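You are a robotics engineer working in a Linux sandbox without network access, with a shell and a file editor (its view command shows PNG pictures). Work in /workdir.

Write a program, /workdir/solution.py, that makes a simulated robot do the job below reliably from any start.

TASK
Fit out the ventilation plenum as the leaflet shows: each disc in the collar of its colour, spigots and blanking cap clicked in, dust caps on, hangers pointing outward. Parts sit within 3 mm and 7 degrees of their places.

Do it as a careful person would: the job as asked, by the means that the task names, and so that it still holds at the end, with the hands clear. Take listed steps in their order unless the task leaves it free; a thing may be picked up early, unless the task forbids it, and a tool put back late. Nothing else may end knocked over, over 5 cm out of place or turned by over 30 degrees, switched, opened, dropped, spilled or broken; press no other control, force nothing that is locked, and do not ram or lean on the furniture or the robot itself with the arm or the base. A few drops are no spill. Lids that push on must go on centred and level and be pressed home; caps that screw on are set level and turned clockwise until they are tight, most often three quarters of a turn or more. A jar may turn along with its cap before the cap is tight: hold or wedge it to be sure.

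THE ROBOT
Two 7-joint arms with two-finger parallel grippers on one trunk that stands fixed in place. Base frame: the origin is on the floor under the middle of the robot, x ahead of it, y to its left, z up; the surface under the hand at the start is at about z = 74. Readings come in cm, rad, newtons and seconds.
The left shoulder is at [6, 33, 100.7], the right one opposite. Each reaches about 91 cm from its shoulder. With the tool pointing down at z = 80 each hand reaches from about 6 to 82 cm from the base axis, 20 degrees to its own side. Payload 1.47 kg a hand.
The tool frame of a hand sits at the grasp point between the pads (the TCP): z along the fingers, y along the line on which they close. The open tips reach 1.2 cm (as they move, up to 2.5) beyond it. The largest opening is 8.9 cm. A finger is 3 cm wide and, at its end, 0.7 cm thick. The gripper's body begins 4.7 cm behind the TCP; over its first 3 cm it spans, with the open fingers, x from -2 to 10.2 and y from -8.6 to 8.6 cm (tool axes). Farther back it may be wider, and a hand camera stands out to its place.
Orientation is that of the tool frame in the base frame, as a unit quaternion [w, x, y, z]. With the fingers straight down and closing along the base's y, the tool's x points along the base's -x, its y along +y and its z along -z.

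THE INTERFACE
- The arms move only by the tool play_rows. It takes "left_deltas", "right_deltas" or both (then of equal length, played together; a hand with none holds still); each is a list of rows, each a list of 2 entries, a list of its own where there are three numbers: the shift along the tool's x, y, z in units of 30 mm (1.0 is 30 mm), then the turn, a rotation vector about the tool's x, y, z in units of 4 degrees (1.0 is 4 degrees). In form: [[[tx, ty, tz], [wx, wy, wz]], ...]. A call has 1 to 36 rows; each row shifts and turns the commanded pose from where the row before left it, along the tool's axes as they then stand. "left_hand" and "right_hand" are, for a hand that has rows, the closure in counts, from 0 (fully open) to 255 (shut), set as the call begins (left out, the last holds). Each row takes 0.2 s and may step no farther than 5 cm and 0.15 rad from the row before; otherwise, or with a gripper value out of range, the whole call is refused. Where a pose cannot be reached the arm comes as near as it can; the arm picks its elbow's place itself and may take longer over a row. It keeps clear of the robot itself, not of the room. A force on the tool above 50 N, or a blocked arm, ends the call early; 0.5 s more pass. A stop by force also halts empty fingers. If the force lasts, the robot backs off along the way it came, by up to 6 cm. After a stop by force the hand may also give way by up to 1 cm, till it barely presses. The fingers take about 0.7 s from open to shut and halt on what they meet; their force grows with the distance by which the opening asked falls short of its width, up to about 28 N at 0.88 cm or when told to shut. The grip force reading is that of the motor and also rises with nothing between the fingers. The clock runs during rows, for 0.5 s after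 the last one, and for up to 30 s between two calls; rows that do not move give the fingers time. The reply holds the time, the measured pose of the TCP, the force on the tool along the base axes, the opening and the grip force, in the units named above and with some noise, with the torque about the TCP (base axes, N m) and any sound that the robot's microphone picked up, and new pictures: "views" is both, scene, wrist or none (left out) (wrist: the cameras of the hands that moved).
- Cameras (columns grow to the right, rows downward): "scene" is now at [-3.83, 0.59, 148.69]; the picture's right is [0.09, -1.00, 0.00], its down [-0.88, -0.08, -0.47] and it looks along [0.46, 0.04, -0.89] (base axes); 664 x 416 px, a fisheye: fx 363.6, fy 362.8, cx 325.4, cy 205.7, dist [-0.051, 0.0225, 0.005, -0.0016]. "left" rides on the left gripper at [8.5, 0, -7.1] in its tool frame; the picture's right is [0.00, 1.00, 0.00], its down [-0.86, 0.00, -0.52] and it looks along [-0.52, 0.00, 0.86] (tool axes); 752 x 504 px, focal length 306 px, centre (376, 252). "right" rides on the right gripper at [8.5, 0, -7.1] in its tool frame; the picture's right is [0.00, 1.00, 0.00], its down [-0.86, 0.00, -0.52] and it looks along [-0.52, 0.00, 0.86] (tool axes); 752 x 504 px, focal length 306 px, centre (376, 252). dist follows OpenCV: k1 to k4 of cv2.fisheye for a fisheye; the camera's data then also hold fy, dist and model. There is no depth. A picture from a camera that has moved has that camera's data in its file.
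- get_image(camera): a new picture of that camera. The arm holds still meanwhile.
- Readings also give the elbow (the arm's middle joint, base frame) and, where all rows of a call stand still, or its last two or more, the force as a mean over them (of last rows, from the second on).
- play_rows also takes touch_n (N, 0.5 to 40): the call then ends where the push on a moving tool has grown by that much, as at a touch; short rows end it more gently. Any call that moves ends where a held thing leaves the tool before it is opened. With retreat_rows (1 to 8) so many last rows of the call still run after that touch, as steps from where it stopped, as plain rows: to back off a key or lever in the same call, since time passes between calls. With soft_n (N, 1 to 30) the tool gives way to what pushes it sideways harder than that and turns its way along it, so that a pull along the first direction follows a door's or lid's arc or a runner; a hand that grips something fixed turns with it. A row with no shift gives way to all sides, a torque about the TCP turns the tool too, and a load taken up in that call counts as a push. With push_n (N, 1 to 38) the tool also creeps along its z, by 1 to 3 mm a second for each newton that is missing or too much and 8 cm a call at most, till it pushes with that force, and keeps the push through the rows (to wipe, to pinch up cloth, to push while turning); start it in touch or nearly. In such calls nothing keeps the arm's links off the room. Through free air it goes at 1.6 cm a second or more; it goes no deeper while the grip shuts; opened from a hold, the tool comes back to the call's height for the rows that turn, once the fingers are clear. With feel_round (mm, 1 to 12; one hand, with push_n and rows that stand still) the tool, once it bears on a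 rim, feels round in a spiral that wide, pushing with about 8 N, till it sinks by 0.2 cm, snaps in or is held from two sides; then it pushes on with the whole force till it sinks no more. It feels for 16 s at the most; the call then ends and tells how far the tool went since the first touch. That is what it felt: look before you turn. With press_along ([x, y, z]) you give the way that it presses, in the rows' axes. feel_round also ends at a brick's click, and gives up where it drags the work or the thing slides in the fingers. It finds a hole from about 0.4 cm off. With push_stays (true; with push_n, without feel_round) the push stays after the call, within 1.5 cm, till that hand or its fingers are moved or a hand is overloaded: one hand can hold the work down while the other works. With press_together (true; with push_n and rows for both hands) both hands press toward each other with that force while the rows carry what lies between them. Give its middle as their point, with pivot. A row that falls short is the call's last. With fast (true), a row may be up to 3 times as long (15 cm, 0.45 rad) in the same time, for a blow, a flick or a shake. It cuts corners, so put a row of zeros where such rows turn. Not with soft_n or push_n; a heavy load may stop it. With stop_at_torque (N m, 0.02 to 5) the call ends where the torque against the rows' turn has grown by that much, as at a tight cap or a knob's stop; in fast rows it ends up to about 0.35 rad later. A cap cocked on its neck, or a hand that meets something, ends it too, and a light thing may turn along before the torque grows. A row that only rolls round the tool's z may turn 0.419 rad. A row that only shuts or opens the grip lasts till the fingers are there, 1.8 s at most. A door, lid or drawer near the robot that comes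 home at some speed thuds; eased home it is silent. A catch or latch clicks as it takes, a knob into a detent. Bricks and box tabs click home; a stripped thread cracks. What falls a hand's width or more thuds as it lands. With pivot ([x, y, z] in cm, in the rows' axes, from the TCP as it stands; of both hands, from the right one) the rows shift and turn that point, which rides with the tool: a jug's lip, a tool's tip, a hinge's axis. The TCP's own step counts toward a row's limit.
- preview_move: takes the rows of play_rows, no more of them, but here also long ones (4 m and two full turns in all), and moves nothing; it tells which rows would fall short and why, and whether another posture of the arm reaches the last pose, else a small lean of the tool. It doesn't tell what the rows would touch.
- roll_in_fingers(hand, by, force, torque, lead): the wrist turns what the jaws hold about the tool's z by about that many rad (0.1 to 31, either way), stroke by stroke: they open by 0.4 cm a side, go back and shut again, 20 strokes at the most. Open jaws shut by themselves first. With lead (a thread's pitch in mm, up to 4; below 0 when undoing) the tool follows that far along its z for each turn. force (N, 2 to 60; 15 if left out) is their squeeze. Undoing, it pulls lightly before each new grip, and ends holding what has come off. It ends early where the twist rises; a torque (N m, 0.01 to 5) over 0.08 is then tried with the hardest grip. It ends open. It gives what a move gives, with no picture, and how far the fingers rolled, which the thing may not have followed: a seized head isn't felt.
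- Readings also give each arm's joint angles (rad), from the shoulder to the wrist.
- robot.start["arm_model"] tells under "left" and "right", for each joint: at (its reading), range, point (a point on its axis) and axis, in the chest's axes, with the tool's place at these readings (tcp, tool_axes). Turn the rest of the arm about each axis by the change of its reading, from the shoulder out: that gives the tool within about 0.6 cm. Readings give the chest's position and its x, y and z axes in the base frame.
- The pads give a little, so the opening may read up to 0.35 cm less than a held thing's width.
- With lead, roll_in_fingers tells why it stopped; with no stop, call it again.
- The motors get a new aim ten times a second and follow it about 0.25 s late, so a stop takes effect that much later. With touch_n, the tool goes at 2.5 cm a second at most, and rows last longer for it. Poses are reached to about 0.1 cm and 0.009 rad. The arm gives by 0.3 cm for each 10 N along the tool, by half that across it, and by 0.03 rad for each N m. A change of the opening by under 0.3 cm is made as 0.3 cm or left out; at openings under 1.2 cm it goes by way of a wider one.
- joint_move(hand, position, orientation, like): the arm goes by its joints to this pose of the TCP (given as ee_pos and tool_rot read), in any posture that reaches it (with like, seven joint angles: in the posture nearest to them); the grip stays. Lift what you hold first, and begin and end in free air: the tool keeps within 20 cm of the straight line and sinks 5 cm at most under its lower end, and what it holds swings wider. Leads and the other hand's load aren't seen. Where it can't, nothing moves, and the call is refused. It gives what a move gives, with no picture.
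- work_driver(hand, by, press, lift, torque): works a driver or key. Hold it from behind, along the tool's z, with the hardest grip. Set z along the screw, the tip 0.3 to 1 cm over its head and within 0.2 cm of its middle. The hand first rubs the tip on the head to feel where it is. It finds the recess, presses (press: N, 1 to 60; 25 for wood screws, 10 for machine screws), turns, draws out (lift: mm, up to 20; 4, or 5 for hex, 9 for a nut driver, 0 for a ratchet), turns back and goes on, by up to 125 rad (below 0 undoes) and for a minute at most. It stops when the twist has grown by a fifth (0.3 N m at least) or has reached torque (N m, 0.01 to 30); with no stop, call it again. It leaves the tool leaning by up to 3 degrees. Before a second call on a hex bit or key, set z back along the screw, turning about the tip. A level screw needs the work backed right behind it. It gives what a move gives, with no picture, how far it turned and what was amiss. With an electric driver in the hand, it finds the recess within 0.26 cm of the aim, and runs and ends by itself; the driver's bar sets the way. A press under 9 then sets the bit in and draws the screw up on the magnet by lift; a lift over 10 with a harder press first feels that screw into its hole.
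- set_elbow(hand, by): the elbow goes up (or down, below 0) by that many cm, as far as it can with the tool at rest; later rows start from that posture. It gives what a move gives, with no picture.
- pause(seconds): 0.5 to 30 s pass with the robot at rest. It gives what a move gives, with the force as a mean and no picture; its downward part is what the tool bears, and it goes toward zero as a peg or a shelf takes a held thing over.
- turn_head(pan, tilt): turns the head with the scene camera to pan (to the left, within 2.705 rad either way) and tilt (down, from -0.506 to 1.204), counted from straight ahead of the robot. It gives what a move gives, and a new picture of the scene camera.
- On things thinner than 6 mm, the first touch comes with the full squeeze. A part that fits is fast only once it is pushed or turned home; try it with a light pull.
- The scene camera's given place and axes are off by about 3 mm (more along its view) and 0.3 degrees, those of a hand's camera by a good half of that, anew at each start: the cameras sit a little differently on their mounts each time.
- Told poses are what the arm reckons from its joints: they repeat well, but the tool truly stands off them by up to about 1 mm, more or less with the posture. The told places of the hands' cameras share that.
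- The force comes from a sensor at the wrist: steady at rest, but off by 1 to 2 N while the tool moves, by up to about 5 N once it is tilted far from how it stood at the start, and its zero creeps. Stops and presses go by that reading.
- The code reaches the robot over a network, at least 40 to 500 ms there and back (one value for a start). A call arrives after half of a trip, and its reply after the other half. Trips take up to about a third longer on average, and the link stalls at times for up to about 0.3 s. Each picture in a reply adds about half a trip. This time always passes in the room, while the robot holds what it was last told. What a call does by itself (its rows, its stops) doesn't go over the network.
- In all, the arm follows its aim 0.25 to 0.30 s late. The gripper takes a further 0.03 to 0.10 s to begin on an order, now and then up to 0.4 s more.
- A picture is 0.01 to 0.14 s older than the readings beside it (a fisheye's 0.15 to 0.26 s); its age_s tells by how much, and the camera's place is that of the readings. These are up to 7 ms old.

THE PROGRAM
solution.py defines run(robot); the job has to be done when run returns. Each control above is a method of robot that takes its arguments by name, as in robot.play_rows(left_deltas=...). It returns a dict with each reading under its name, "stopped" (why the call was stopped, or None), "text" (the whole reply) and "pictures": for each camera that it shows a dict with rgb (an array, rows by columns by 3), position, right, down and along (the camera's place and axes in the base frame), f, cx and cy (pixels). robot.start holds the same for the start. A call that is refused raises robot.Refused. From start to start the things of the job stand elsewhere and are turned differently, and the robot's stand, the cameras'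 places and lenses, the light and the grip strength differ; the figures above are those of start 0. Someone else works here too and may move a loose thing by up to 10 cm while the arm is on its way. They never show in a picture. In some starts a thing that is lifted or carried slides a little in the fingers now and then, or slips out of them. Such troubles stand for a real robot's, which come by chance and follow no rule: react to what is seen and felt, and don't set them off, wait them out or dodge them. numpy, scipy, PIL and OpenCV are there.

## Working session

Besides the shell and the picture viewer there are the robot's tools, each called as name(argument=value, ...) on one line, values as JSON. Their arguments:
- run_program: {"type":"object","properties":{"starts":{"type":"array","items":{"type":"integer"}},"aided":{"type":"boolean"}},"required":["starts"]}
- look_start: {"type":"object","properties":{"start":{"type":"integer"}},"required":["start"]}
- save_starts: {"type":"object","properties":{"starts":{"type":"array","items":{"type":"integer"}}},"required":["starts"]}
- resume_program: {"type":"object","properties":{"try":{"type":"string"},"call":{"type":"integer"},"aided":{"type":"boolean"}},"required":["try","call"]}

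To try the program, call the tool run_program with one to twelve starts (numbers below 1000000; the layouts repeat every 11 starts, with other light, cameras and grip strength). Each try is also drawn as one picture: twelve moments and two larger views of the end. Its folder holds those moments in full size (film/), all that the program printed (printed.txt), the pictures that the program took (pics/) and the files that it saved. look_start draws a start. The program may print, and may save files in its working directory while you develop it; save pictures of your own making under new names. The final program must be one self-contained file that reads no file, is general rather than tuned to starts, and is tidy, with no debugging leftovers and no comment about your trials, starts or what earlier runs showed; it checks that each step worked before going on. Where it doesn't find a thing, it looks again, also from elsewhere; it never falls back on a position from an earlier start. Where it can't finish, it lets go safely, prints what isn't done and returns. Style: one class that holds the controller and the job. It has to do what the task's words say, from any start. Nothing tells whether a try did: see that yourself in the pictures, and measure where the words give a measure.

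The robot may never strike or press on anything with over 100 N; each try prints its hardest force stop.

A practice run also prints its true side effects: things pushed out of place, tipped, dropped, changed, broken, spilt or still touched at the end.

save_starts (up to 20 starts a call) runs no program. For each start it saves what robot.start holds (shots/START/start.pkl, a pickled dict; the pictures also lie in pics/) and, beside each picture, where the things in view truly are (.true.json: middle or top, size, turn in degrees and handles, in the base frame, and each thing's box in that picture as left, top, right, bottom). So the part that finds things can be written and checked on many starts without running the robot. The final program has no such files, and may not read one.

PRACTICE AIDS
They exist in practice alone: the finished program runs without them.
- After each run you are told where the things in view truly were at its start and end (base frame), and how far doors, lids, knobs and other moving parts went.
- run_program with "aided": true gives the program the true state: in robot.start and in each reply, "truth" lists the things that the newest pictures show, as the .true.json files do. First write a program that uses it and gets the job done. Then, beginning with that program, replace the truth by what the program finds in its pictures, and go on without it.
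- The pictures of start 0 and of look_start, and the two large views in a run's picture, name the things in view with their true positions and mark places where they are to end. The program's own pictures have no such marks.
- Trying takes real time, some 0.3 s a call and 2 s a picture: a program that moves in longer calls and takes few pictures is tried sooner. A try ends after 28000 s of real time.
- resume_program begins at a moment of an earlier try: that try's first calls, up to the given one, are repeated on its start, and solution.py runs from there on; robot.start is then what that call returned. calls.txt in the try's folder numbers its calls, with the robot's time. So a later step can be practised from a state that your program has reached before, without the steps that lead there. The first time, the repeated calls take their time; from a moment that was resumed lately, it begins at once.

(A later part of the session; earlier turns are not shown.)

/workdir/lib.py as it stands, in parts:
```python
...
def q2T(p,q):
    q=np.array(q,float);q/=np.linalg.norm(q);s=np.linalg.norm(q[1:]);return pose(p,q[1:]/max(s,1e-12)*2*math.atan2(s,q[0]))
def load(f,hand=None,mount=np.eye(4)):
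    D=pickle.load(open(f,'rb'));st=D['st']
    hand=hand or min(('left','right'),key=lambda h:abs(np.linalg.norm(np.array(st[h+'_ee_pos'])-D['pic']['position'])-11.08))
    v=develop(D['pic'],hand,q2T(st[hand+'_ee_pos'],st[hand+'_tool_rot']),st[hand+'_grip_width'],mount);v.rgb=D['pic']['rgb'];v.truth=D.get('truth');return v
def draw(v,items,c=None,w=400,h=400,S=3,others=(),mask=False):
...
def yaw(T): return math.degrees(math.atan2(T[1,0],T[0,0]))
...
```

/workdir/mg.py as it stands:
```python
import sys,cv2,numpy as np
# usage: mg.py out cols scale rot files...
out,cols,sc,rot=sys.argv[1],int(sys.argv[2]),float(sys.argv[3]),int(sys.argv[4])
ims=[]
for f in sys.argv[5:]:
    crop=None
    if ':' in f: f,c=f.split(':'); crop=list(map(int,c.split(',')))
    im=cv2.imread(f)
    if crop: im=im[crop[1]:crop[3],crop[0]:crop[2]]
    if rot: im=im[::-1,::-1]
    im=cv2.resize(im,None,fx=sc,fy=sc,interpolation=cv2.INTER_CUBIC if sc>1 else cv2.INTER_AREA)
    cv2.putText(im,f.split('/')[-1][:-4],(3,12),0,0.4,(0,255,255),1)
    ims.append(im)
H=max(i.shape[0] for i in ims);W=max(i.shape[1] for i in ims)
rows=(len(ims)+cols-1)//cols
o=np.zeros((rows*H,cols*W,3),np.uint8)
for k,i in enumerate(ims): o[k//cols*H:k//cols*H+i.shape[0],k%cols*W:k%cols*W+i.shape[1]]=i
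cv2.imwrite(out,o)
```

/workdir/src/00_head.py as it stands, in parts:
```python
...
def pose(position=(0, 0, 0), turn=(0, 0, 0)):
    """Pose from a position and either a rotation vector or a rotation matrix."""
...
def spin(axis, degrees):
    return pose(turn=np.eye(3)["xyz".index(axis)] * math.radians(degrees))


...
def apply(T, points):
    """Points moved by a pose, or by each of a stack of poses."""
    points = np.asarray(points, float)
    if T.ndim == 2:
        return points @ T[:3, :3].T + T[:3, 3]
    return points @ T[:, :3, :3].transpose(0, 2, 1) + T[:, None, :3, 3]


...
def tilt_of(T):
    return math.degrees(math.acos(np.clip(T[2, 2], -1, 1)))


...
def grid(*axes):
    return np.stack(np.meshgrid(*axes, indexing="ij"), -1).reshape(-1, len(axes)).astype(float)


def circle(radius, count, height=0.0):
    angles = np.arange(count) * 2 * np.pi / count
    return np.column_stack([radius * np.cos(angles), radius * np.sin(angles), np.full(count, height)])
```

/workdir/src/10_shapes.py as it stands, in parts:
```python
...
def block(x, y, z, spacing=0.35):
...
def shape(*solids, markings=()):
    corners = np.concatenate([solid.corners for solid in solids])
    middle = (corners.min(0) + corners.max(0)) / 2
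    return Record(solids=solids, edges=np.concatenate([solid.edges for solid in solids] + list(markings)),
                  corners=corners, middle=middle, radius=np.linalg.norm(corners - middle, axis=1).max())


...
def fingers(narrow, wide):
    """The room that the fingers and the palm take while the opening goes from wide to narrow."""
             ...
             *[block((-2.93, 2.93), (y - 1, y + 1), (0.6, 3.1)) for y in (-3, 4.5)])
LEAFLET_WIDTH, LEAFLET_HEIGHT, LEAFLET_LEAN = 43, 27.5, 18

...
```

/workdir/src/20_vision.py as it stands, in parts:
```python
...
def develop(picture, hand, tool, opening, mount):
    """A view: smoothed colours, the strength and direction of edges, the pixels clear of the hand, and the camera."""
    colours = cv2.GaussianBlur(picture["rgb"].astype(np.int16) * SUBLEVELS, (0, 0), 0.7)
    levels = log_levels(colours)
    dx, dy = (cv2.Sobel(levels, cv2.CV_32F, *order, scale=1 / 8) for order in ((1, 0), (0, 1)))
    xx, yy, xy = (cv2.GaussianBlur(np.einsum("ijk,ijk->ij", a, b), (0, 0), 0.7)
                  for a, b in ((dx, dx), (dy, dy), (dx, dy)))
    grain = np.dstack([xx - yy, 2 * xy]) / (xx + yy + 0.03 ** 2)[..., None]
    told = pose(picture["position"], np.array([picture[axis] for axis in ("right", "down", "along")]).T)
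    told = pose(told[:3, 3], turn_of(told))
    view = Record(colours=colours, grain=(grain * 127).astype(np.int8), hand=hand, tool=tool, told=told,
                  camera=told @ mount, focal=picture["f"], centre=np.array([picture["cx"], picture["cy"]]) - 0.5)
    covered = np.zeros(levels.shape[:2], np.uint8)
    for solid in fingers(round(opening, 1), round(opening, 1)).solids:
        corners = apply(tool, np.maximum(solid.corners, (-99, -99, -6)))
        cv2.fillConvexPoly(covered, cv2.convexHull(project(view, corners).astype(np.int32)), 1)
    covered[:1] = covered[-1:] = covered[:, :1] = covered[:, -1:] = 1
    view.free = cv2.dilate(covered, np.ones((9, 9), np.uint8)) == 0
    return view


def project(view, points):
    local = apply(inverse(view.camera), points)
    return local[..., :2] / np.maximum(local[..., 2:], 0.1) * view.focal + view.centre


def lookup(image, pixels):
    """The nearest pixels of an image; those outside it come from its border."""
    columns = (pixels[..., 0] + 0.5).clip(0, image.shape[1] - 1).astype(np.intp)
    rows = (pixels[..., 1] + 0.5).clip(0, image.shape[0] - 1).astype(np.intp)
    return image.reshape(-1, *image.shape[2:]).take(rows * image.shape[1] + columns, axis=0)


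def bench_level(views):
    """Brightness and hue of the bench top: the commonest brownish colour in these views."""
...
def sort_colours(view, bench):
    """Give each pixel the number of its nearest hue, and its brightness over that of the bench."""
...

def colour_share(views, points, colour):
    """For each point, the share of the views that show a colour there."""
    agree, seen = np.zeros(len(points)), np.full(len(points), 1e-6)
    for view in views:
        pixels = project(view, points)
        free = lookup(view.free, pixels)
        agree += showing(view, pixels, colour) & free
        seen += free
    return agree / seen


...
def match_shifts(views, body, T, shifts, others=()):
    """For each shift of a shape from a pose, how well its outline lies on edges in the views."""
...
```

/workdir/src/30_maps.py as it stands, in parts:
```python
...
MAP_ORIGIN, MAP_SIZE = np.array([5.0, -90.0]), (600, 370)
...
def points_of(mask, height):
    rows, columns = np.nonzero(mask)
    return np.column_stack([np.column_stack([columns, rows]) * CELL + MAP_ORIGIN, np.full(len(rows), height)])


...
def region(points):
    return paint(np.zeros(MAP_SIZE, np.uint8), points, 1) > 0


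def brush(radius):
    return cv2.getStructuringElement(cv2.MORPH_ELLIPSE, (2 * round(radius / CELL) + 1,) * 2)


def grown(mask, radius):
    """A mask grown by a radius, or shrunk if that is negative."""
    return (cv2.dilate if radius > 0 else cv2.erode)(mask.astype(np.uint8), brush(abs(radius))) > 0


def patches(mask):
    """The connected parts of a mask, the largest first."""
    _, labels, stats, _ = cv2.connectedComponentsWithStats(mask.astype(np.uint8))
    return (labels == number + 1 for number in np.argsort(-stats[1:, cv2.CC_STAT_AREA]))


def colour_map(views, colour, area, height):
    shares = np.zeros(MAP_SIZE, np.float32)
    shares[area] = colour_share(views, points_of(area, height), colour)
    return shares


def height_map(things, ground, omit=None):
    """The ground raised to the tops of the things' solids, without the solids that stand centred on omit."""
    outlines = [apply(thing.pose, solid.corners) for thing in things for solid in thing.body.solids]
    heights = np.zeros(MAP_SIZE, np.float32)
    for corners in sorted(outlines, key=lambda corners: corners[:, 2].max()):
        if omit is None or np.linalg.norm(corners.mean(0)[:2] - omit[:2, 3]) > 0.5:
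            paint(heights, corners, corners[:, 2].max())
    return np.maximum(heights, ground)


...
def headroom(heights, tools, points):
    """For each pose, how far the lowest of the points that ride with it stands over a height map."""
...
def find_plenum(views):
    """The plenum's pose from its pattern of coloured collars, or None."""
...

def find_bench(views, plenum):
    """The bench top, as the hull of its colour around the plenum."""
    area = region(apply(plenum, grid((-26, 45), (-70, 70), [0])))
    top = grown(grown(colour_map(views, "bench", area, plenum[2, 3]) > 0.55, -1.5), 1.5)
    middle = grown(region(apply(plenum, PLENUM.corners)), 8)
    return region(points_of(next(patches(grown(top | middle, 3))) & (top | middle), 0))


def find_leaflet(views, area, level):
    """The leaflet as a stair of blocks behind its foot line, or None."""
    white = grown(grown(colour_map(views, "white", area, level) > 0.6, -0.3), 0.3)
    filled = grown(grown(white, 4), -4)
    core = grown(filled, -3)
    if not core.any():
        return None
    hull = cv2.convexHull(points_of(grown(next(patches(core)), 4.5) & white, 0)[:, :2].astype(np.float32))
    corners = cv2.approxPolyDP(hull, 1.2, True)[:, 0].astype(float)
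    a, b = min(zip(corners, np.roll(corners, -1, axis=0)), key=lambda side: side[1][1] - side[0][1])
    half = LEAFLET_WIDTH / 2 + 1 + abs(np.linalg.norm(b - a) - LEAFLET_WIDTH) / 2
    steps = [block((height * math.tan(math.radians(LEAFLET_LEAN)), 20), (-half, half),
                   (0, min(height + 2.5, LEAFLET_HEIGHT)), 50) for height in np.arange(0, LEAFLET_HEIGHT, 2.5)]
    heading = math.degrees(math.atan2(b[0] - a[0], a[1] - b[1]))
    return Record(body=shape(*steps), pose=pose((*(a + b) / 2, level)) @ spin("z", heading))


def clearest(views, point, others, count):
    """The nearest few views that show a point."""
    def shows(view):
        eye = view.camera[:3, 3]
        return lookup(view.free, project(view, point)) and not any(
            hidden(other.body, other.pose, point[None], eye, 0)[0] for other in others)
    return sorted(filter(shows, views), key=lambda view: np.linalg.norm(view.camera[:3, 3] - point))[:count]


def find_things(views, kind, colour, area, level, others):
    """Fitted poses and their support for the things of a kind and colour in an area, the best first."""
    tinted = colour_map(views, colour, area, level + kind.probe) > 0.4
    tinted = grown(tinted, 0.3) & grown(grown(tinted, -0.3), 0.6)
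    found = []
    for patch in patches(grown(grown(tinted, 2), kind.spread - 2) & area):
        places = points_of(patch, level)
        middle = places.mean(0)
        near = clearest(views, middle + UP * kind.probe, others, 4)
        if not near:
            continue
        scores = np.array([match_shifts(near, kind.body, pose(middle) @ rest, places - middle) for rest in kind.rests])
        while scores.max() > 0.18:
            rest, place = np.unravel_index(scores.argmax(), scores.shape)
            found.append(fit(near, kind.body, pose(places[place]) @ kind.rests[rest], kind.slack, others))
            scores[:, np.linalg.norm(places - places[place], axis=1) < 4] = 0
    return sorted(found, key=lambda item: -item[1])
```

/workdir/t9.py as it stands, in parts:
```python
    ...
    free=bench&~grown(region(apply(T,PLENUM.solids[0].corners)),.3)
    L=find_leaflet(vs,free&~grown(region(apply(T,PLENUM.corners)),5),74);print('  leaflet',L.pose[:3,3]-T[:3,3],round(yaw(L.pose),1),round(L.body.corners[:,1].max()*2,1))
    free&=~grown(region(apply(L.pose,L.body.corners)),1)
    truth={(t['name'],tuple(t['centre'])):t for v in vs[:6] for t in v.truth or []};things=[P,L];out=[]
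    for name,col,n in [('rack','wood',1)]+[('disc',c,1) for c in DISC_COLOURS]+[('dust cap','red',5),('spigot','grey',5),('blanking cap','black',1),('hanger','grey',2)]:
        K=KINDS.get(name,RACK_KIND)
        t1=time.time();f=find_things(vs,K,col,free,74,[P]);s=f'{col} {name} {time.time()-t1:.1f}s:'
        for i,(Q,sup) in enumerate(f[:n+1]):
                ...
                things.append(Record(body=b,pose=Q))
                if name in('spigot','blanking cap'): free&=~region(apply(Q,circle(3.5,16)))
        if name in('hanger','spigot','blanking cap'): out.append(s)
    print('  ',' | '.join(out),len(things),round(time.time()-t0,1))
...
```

View /workdir/v/a.png

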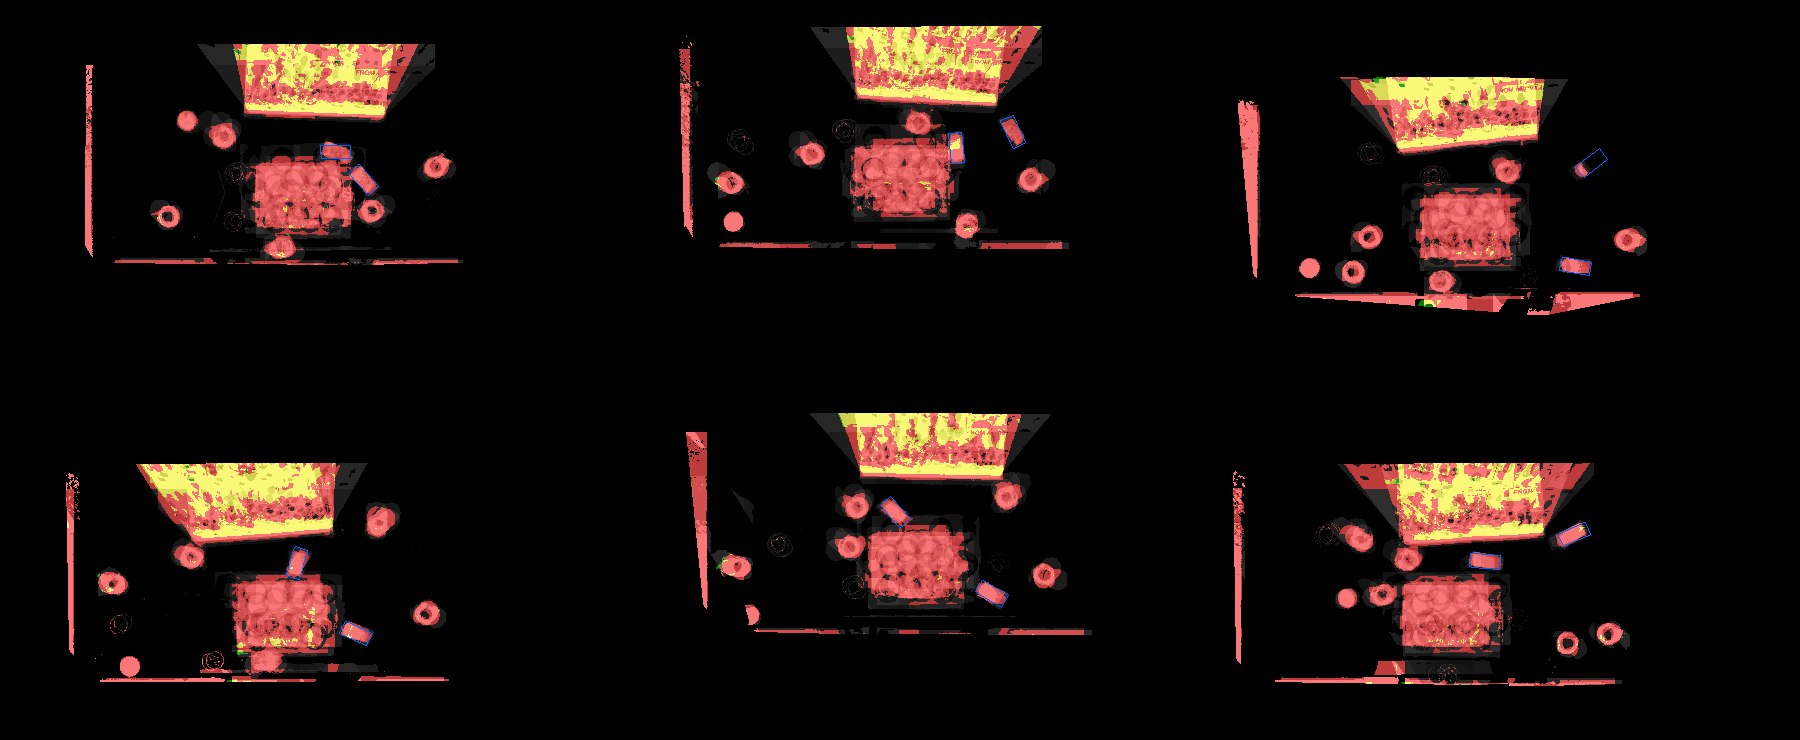

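```bash
cd /workdir && python - <<'E'
s=open('src/20_vision.py').read()
s=s.replace('''    covered = np.zeros(levels.shape[:2], np.uint8)
    for solid in fingers(round(opening, 1), round(opening, 1)).solids:
        corners = apply(tool, np.maximum(solid.corners, (-99, -99, -6)))
        cv2.fillConvexPoly(covered, cv2.convexHull(project(view, corners).astype(np.int32)), 1)
    covered[:1] = covered[-1:] = covered[:, :1] = covered[:, -1:] = 1
    view.free = cv2.dilate(covered, np.ones((9, 9), np.uint8)) == 0
    return view
''','''    view.free = clear_of(view, [apply(tool, np.maximum(solid.corners, (-99, -99, -6)))
                                for solid in fingers(round(opening, 1), round(opening, 1)).solids], 4)
    return view


def clear_of(view, hulls, margin):
    """The pixels that lie clear, by a margin, of the picture's border and of the hulls of some sets of points."""
    covered = np.ones(view.colours.shape[:2], np.uint8)
    covered[1:-1, 1:-1] = 0
    for corners in hulls:
        cv2.fillConvexPoly(covered, cv2.convexHull(project(view, corners).clip(-9999, 9999).astype(np.int32)), 1)
    return cv2.dilate(covered, np.ones((2 * margin + 1,) * 2, np.uint8)) == 0


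def hulls_of(things):
    return [apply(thing.pose, solid.corners) for thing in things for solid in thing.body.solids]
''')
s=s.replace('''def colour_share(views, points, colour):
    """For each point, the share of the views that show a colour there."""
    agree, seen = np.zeros(len(points)), np.full(len(points), 1e-6)
    for view in views:
        pixels = project(view, points)
        free = lookup(view.free, pixels)
''','''def colour_share(views, points, colour, others=()):
    """For each point, the share of the views that show a colour there; none counts where it shows another thing."""
    agree, seen, hulls = np.zeros(len(points)), np.full(len(points), 1e-6), hulls_of(others)
    for view in views:
        pixels = project(view, points)
        free = lookup(view.free & clear_of(view, hulls, 1), pixels)
''')
open('src/20_vision.py','w').write(s)
s=open('src/30_maps.py').read()
s=s.replace('''def colour_map(views, colour, area, height):
    shares = np.zeros(MAP_SIZE, np.float32)
    shares[area] = colour_share(views, points_of(area, height), colour)''','''def colour_map(views, colour, area, height, others=()):
    shares = np.zeros(MAP_SIZE, np.float32)
    shares[area] = colour_share(views, points_of(area, height), colour, others)''')
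s=s.replace('''    outlines = [apply(thing.pose, solid.corners) for thing in things for solid in thing.body.solids]
    heights = np.zeros(MAP_SIZE, np.float32)
    for corners in sorted(outlines, key=lambda corners: corners[:, 2].max()):''','''    heights = np.zeros(MAP_SIZE, np.float32)
    for corners in sorted(hulls_of(things), key=lambda corners: corners[:, 2].max()):''')
i=s.index('def find_bench(');j=s.index('def clearest(')
s=s[:i]+'''def find_bench(views, plenum):
    """The bench top: the rectangle, square to the plenum, as far as the bench's colour goes."""
    xs, ys = np.arange(-40, 45, 0.5), np.arange(-70, 70, 0.5)
    top = colour_share(views, apply(plenum, grid(xs, ys, [0])), "bench").reshape(len(xs), -1) > 0.55

    def extent(places, filled):
        gaps = np.r_[places[0], places[(filled < 0.25) & (np.abs(places) > 19)], places[-1]]
        return gaps[gaps < 0].max(), gaps[gaps > 0].min()
    return region(apply(plenum, grid(extent(xs, top[:, np.abs(ys) < 55].mean(1)),
                                     extent(ys, top[np.abs(xs) < 18].mean(0)), [0])))


def find_leaflet(views, area, plenum):
    """The leaflet as a stair of blocks behind its foot line, or None."""
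    level = plenum.pose[2, 3]
    white = grown(grown(colour_map(views, "white", area, level, [plenum]) > 0.6, -0.6), 0.6)
    core = grown(grown(white, 4), -7)
    if not core.any():
        return None
    sheet = points_of(grown(next(patches(core)), 4.5) & white, 0)

    def foot(heading):
        local = apply(spin("z", -heading), sheet)
        return local[local[:, 0] < np.percentile(local[:, 0], 0.5) + 2]
    heading = max(range(-25, 26), key=lambda heading: len(foot(heading)))
    (front, right), (_, left) = np.percentile(foot(heading)[:, :2], (1, 99), axis=0)
    half = LEAFLET_WIDTH / 2 + 0.5 + abs(left - right - LEAFLET_WIDTH) / 2
    steps = [block((height * math.tan(math.radians(LEAFLET_LEAN)), 12), (-half, half),
                   (0, min(height + 2.5, LEAFLET_HEIGHT)), 50) for height in np.arange(0, LEAFLET_HEIGHT, 2.5)]
    return Record(body=shape(*steps), pose=spin("z", heading) @ pose((front - 0.3, (left + right) / 2, level)))


'''+s[j:]
s=s.replace("tinted = colour_map(views, colour, area, level + kind.probe) > 0.4","tinted = colour_map(views, colour, area, level + kind.probe, others) > 0.4")
s=s.replace('''        middle = places.mean(0)
''','''        middle = places[np.linalg.norm(places - places.mean(0), axis=1).argmin()]
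''')
s=s.replace('''    return sorted(found, key=lambda item: -item[1])''','''    tops = cv2.erode(height_map(others, np.float32(0)), brush(0.6))
    return sorted((item for item in found if headroom(tops, item[0][None], kind.body.edges[:, 0])[0] > -1),
                  key=lambda item: -item[1])''')
open('src/30_maps.py','w').write(s)
s=open('t9.py').read()
s=s.replace("find_leaflet(vs,free&~grown(region(apply(T,PLENUM.corners)),5),74)","find_leaflet(vs,free,P)").replace("find_things(vs,K,col,free,74,[P])","find_things(vs,K,col,free,74,things)").replace("                if name in('spigot','blanking cap'): free&=~region(apply(Q,circle(3.5,16)))\n","").replace("    free&=~grown(region(apply(L.pose,L.body.corners)),1)\n","    free=grown(bench,-1)\n")
open('t9.py','w').write(s)
E
export OMP_NUM_THREADS=1 OPENBLAS_NUM_THREADS=1; (python t9.py 0 1 2 3 4 5 > /tmp/a.txt 2>&1 & python t9.py 6 7 8 9 10 > /tmp/b.txt 2>&1; wait); cat /tmp/a.txt /tmp/b.txt | grep -v plenum; python mg.py v/a.png 1 0.8 0 v/a0.png v/a6.png
```

```text
  leaflet [22.89 -7.48  0.  ] 3.0 51.8
   grey spigot 0.7s: 0.70/53.7 0.66/63.7 0.66/0.2 0.66/0.2 0.64/0.3 0.18/11.8 | black blanking cap 0.2s: 0.71/0.2 | grey hanger 11.2s: 0.64/0.4/t70,71 0.41/32.8 0.37/0.4/t87,71 21 16.0
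  leaflet [26.33 -2.88  0.  ] -9.0 48.6
   grey spigot 0.7s: 0.70/53.4 0.68/0.1 0.68/0.1 0.67/0.1 0.66/49.2 0.26/21.9 | black blanking cap 0.2s: 0.71/0.2 | grey hanger 10.9s: 0.69/0.3/t74,71 0.66/0.4/t71,71 0.34/0.5/t81,71 21 15.6
  leaflet [24.45 -3.82  0.  ] -2.0 47.1
   grey spigot 0.6s: 0.69/0.1 0.67/29.6 0.67/52.4 0.63/0.2 0.59/0.1 0.25/12.3 | black blanking cap 0.2s: 0.58/0.2 | grey hanger 6.3s: 0.70/0.3/t72,71 0.66/0.9/t82,71 0.40/0.4/t76,71 21 10.6
  leaflet [23.16 -7.39  0.  ] -3.0 47.3
   grey spigot 0.8s: 0.67/0.2 0.65/0.2 0.64/0.1 0.61/0.1 0.60/0.1 0.26/11.5 | black blanking cap 0.3s: 0.60/0.2 | grey hanger 15.5s: 0.63/0.4/t68,67 0.61/0.3/t71,71 0.32/6.3 21 20.8
  leaflet [25.66 -0.62  0.  ] 6.0 48.2
   grey spigot 0.5s: 0.68/0.1 0.65/0.1 0.63/57.4 0.61/38.5 0.60/0.1 0.21/12.9 | black blanking cap 0.2s: 0.64/0.1 | grey hanger 7.3s: 0.58/0.3/t70,71 0.52/0.3/t70,71 0.30/0.8/t93,71 21 12.0
  leaflet [23.97  6.64  0.  ] -5.0 46.5
   grey spigot 0.5s: 0.74/0.2 0.71/0.1 0.69/0.2 0.67/61.5 0.67/49.3 0.23/21.3 | black blanking cap 0.2s: 0.71/0.1 | grey hanger 10.8s: 0.72/0.3/t78,75 0.63/0.2/t71,71 0.37/0.3/t94,71 21 15.3
  leaflet [24.67 -4.08  0.  ] 5.0 47.5
   grey spigot 0.5s: 0.64/0.1 0.62/53.5 0.61/52.4 0.57/0.1 0.53/0.1 0.22/35.0 | black blanking cap 0.1s: 0.66/0.1 | grey hanger 9.2s: 0.73/0.3/t72,71 0.70/0.3/t81,82 0.54/0.5/t104,71 21 13.7
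  leaflet [23.75  7.53  0.  ] 4.0 50.3
   grey spigot 0.6s: 0.62/53.3 0.61/0.1 0.60/0.1 0.59/0.0 0.58/50.1 0.20/24.2 | black blanking cap 0.2s: 0.59/0.0 | grey hanger 11.2s: 0.64/0.3/t72,71 0.59/0.2/t71,71 0.41/0.4/t92,71 21 16.5
  leaflet [26.54 -3.88  0.  ] -1.0 45.9
   grey spigot 0.5s: 0.65/0.2 0.62/0.2 0.60/0.2 0.59/44.8 0.56/59.3 0.20/14.9 | black blanking cap 0.2s: 0.33/0.1 | grey hanger 9.7s: 0.62/0.3/t70,71 0.59/0.2/t71,71 0.36/52.8 21 14.1
  leaflet [23.72  7.09  0.  ] 1.0 54.0
   grey spigot 0.6s: 0.63/36.7 0.62/0.2 0.61/35.0 0.57/0.2 0.55/0.2 0.18/25.1 | black blanking cap 0.2s: 0.60/0.1 | grey hanger 9.3s: 0.67/0.3/t71,71 0.53/0.1/t71,71 0.38/0.9/t101,71 21 14.0
  leaflet [21.64 -9.31  0.  ] -4.0 55.5
   grey spigot 0.4s: 0.72/0.1 0.71/0.1 0.68/67.6 0.66/0.1 0.65/42.7 0.24/23.0 | black blanking cap 0.1s: 0.69/0.2 | grey hanger 11.1s: 0.80/0.3/t95,94 0.65/0.3/t95,93 0.37/6.4 21 15.4
```

View /workdir/v/a.png

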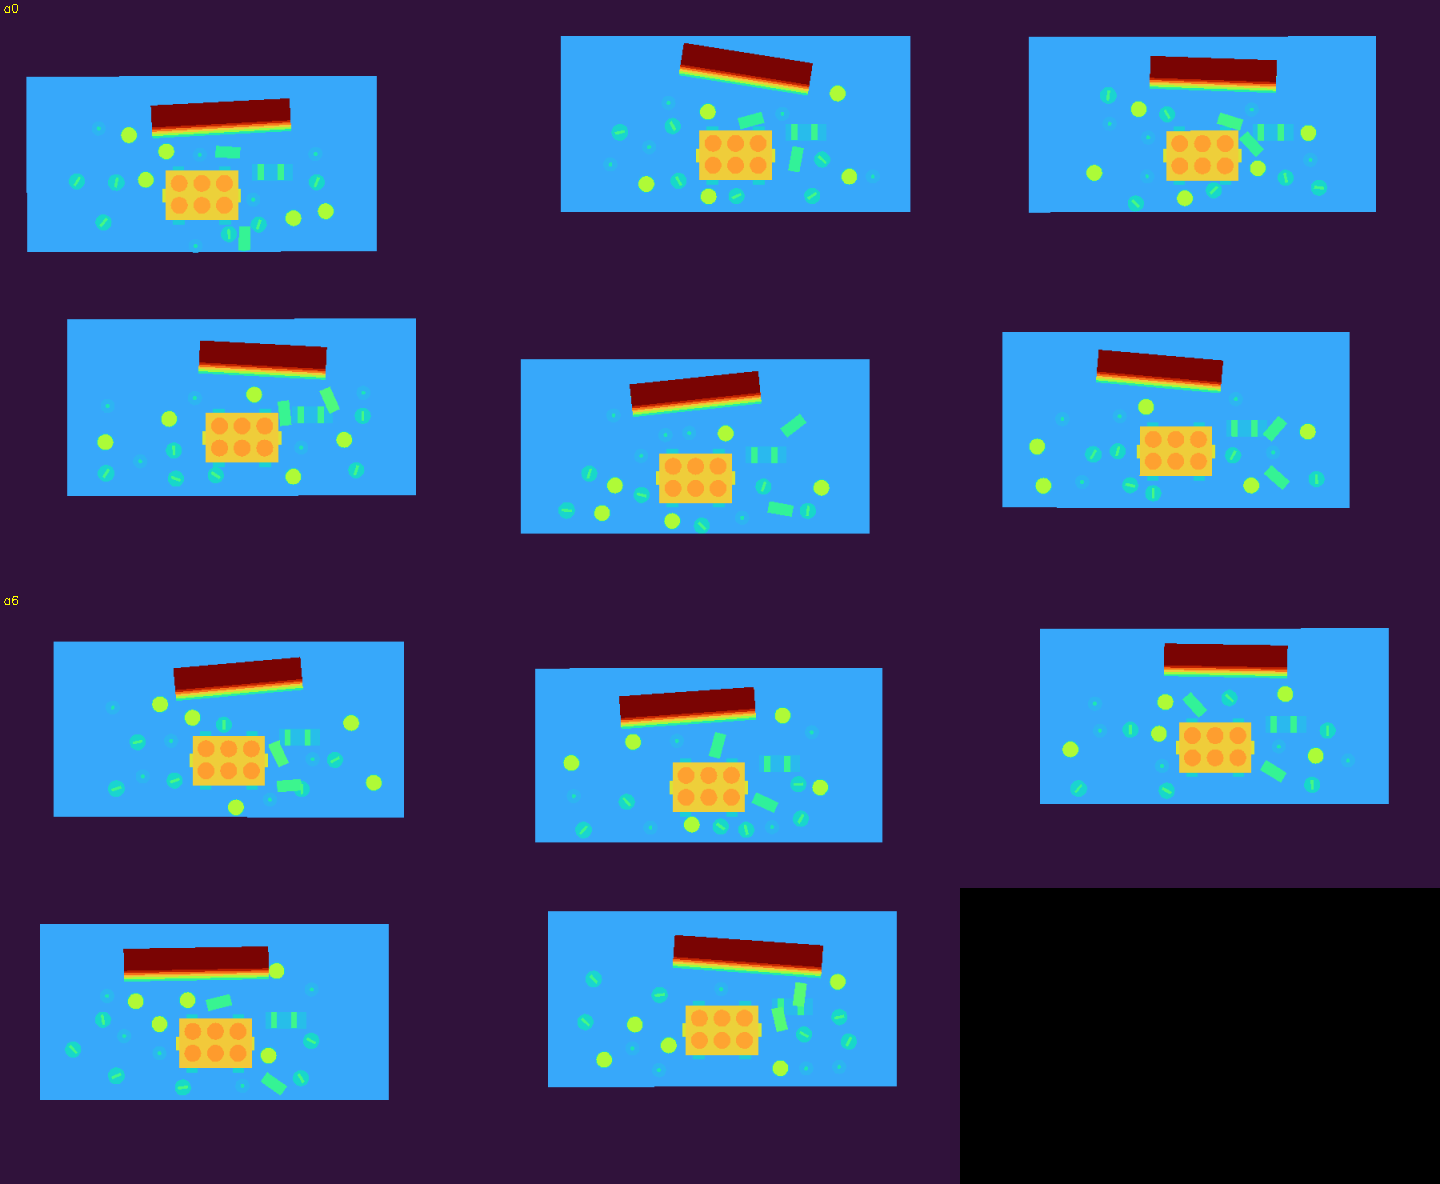

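```bash
cd /workdir && cat > t10.py <<'E'
from lib import *
ims=[]
def sheetshape(w,h): return shape(block((0,0.05),(-w/2,w/2),(0,h),1.0))
for k in(0,9,10,4):
    vs=[load(f) for f in sorted(glob.glob(f'runs/005_start{k}/s_*.pkl'))]
    st=pickle.load(open(f'shots/{k}/start.pkl','rb'))
    for h in SIDES:
        v=develop(st['pictures'][h],h,q2T(st[h+'_ee_pos'],st[h+'_tool_rot']),st[h+'_grip_width'],np.eye(4));v.rgb=st['pictures'][h]['rgb'];vs.append(v)
    if k==0: vs.append(load('runs/003_start0/leaf_all.pkl'))
    for h in('left','right'):
        b=bench_level([v for v in vs if v.hand==h])
        for v in vs:
            if v.hand==h: sort_colours(v,b)
    T=find_plenum(vs);bench=find_bench(vs,T);L=find_leaflet(vs,bench,Record(body=PLENUM,pose=T))
    best=[]
    for w,h in itertools.product((42,42.5,43,43.5,44),(28,29,30,31)):
        b=sheetshape(w,h);Q=L.pose@spin('y',18);sh=grid(np.arange(-1,1.6,.3),np.arange(-8,8,.3),[0])@L.pose[:3,:3].T
        sc=match_shifts(vs,b,Q,sh);Q,s=fit(vs,b,pose(sh[sc.argmax()])@Q,(1,1,.3,0,3,3),reaches=(8,6,5,4,3,2,2,1.5));best.append((s,w,h,Q))
    best.sort(key=lambda x:-x[0]);s,w,h,Q=best[0];print(k,[(round(x[0],2),x[1],x[2]) for x in best[:4]],Q[:3,3],L.pose[:3,3],round(tilt_of(Q),1),yaw(Q))
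    ims+=[draw(v,[(sheetshape(w,h),Q)],c=(376,252),w=600,h=400,S=.8) for v in (vs[1],vs[6],vs[-1])]
sheet('v/a.png',ims,3)
E
python t10.py
```

```text
0 [(np.float64(0.49), 42, 29), (np.float64(0.46), 42, 28), (np.float64(0.45), 42, 31), (np.float64(0.45), 42.5, 29)] [65.59  7.72 74.26] [65.87  4.54 73.65] 25.2 4.2304290021066215
9 [(np.float64(0.8), 42, 29), (np.float64(0.8), 42, 31), (np.float64(0.8), 42, 28), (np.float64(0.8), 42, 30)] [81.24 18.81 74.61] [81.36 15.87 74.2 ] 28.7 1.4042552241801685
10 [(np.float64(0.63), 42, 30), (np.float64(0.63), 42, 28), (np.float64(0.63), 42, 29), (np.float64(0.62), 42, 31)] [84.5  -6.27 74.17] [84.14 -9.93 73.82] 22.7 -4.379460494928972
4 [(np.float64(0.62), 42.5, 29), (np.float64(0.61), 42.5, 30), (np.float64(0.61), 42.5, 31), (np.float64(0.61), 42.5, 28)] [73.09  9.62 74.29] [73.16  8.19 74.08] 27.1 7.307657594340934
```

View /workdir/v/a.png

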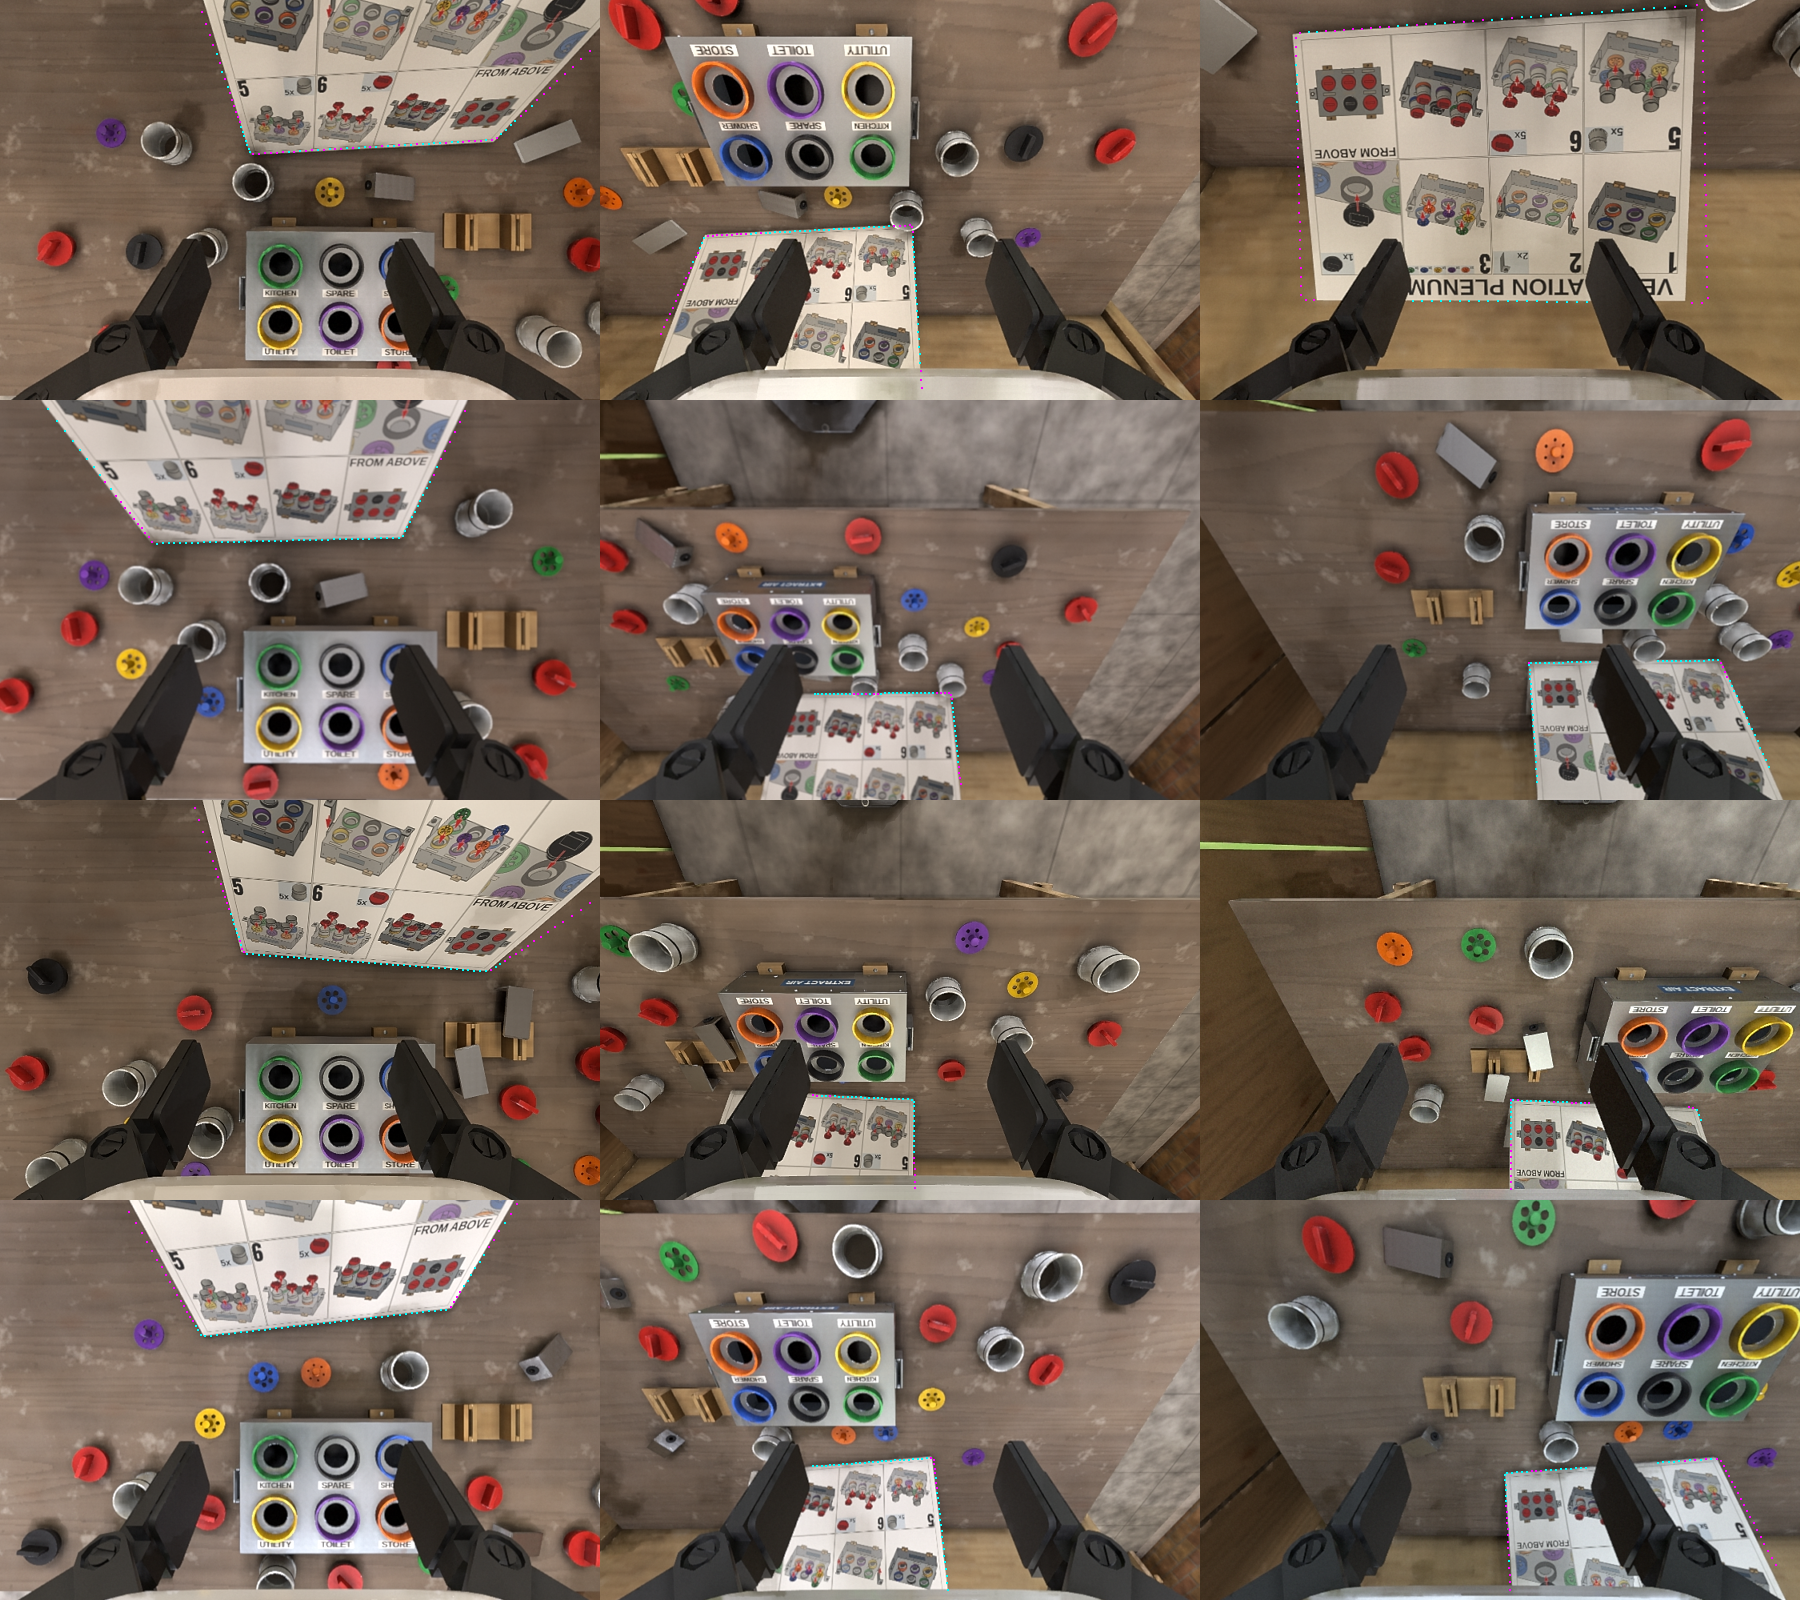

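```bash
cd /workdir && python - <<'E'
s=open('src/10_shapes.py').read()
s=s.replace('LEAFLET_WIDTH, LEAFLET_HEIGHT, LEAFLET_LEAN = 43, 27.5, 18','''LEAFLET, LEAFLET_LEAN, LEAFLET_TOP = shape(block((0, 0.05), (-21, 21), (0, 29.7), 1.0)), 30, 27
LEAFLET_ROOM = shape(*[block((height / 2 - 0.3, 17), (-21.5, 21.5), (0, height + 2.25), 50)
                       for height in np.arange(0, LEAFLET_TOP, 2.25)])''')
open('src/10_shapes.py','w').write(s)
s=open('src/30_maps.py').read()
i=s.index('def find_leaflet(');j=s.index('def clearest(')
s=s[:i]+'''def find_leaflet(views, area, plenum):
    """The pose of the middle of the leaflet's foot, or None."""
    level = plenum.pose[2, 3]
    white = grown(grown(colour_map(views, "white", area, level, [plenum]) > 0.6, -0.6), 0.6)
    core = grown(grown(white, 4), -6)
    if not core.any():
        return None
    sheet = points_of(grown(next(patches(core)), 4.5) & white, level)

    def foot(heading):
        local = apply(spin("z", -heading), sheet)
        return local[local[:, 0] < np.percentile(local[:, 0], 0.5) + 2]
    heading = max(range(-25, 26), key=lambda heading: len(foot(heading)))
    T = spin("z", heading) @ pose(foot(heading).mean(0) - (1, 0, 0))
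    shifts = grid(np.arange(-1.5, 1.6, 0.3), np.arange(-10, 10, 0.3), [0]) @ T[:3, :3].T
    T = pose(shifts[match_shifts(views, LEAFLET, T @ spin("y", LEAFLET_LEAN), shifts).argmax()]) @ T
    leaning, _ = fit(views, LEAFLET, T @ spin("y", LEAFLET_LEAN), (1, 1, 0.1, 0, 0, 3), frame=T, reaches=(8, 6, 4, 3, 2))
    return leaning @ spin("y", -LEAFLET_LEAN)


'''+s[j:]
open('src/30_maps.py','w').write(s)
s=open('t9.py').read()
s=s.replace("L=find_leaflet(vs,free,P);","L=Record(body=LEAFLET_ROOM,pose=find_leaflet(vs,free,P));").replace("round(L.body.corners[:,1].max()*2,1)","[(round(s,2),round(tilt_of(Q),1)) for Q,s in [fit(vs,LEAFLET,L.pose@spin('y',30),(.3,.3,.3,0,3,1),frame=L.pose)]]")
open('t9.py','w').write(s)
E
export OMP_NUM_THREADS=1 OPENBLAS_NUM_THREADS=1; (python t9.py 0 1 2 3 4 5 > /tmp/a.txt 2>&1 & python t9.py 6 7 8 9 10 > /tmp/b.txt 2>&1; wait); cat /tmp/a.txt /tmp/b.txt | grep -v plenum | sed 's/.*| grey hanger/hanger/'
```

```text
  leaflet [22.82 -6.47  0.44] 3.6 [(np.float64(0.84), 29.7)]
hanger 11.0s: 0.64/0.4/t70,71 0.62/0.3/t71,71 0.41/32.8 21 15.8
  leaflet [26.19 -3.45  0.54] -9.2 [(np.float64(0.92), 29.8)]
hanger 10.9s: 0.69/0.3/t74,71 0.66/0.4/t71,71 0.34/0.5/t81,71 21 15.4
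  leaflet [24.47 -3.5   0.31] -1.9 [(np.float64(0.81), 29.1)]
hanger 5.6s: 0.70/0.3/t72,71 0.66/0.9/t82,71 0.40/0.4/t76,71 21 10.4
  leaflet [23.13 -7.18  0.49] -3.4 [(np.float64(0.92), 29.6)]
hanger 15.2s: 0.63/0.4/t68,67 0.61/0.3/t71,71 0.32/6.3 21 19.7
  leaflet [25.53  0.46  0.41] 6.3 [(np.float64(0.92), 29.5)]
hanger 6.8s: 0.58/0.3/t70,71 0.52/0.3/t70,71 0.30/0.8/t93,71 21 11.1
  leaflet [23.78  5.75  0.49] -4.6 [(np.float64(0.92), 29.9)]
hanger 10.2s: 0.72/0.3/t78,75 0.63/0.2/t71,71 0.37/0.3/t94,71 21 14.4
  leaflet [24.47 -3.32  0.5 ] 5.2 [(np.float64(0.87), 29.4)]
hanger 8.9s: 0.73/0.3/t72,71 0.70/0.3/t81,82 0.54/0.5/t104,71 21 13.4
  leaflet [23.7   7.24  0.43] 4.3 [(np.float64(0.92), 29.4)]
hanger 12.7s: 0.64/0.3/t72,71 0.59/0.2/t71,71 0.41/0.4/t92,71 21 17.6
  leaflet [26.5  -3.71  0.33] -1.1 [(np.float64(0.87), 29.5)]
hanger 9.5s: 0.62/0.3/t70,71 0.59/0.2/t71,71 0.36/52.8 21 13.8
  leaflet [23.59  9.74  0.47] 1.2 [(np.float64(0.89), 29.6)]
hanger 8.6s: 0.67/0.3/t71,71 0.53/0.1/t71,71 0.38/0.9/t101,71 21 14.0
  leaflet [21.96 -5.18  0.48] -4.1 [(np.float64(0.94), 29.4)]
hanger 11.7s: 0.80/0.3/t95,94 0.65/0.3/t95,93 0.37/6.4 21 15.9
```

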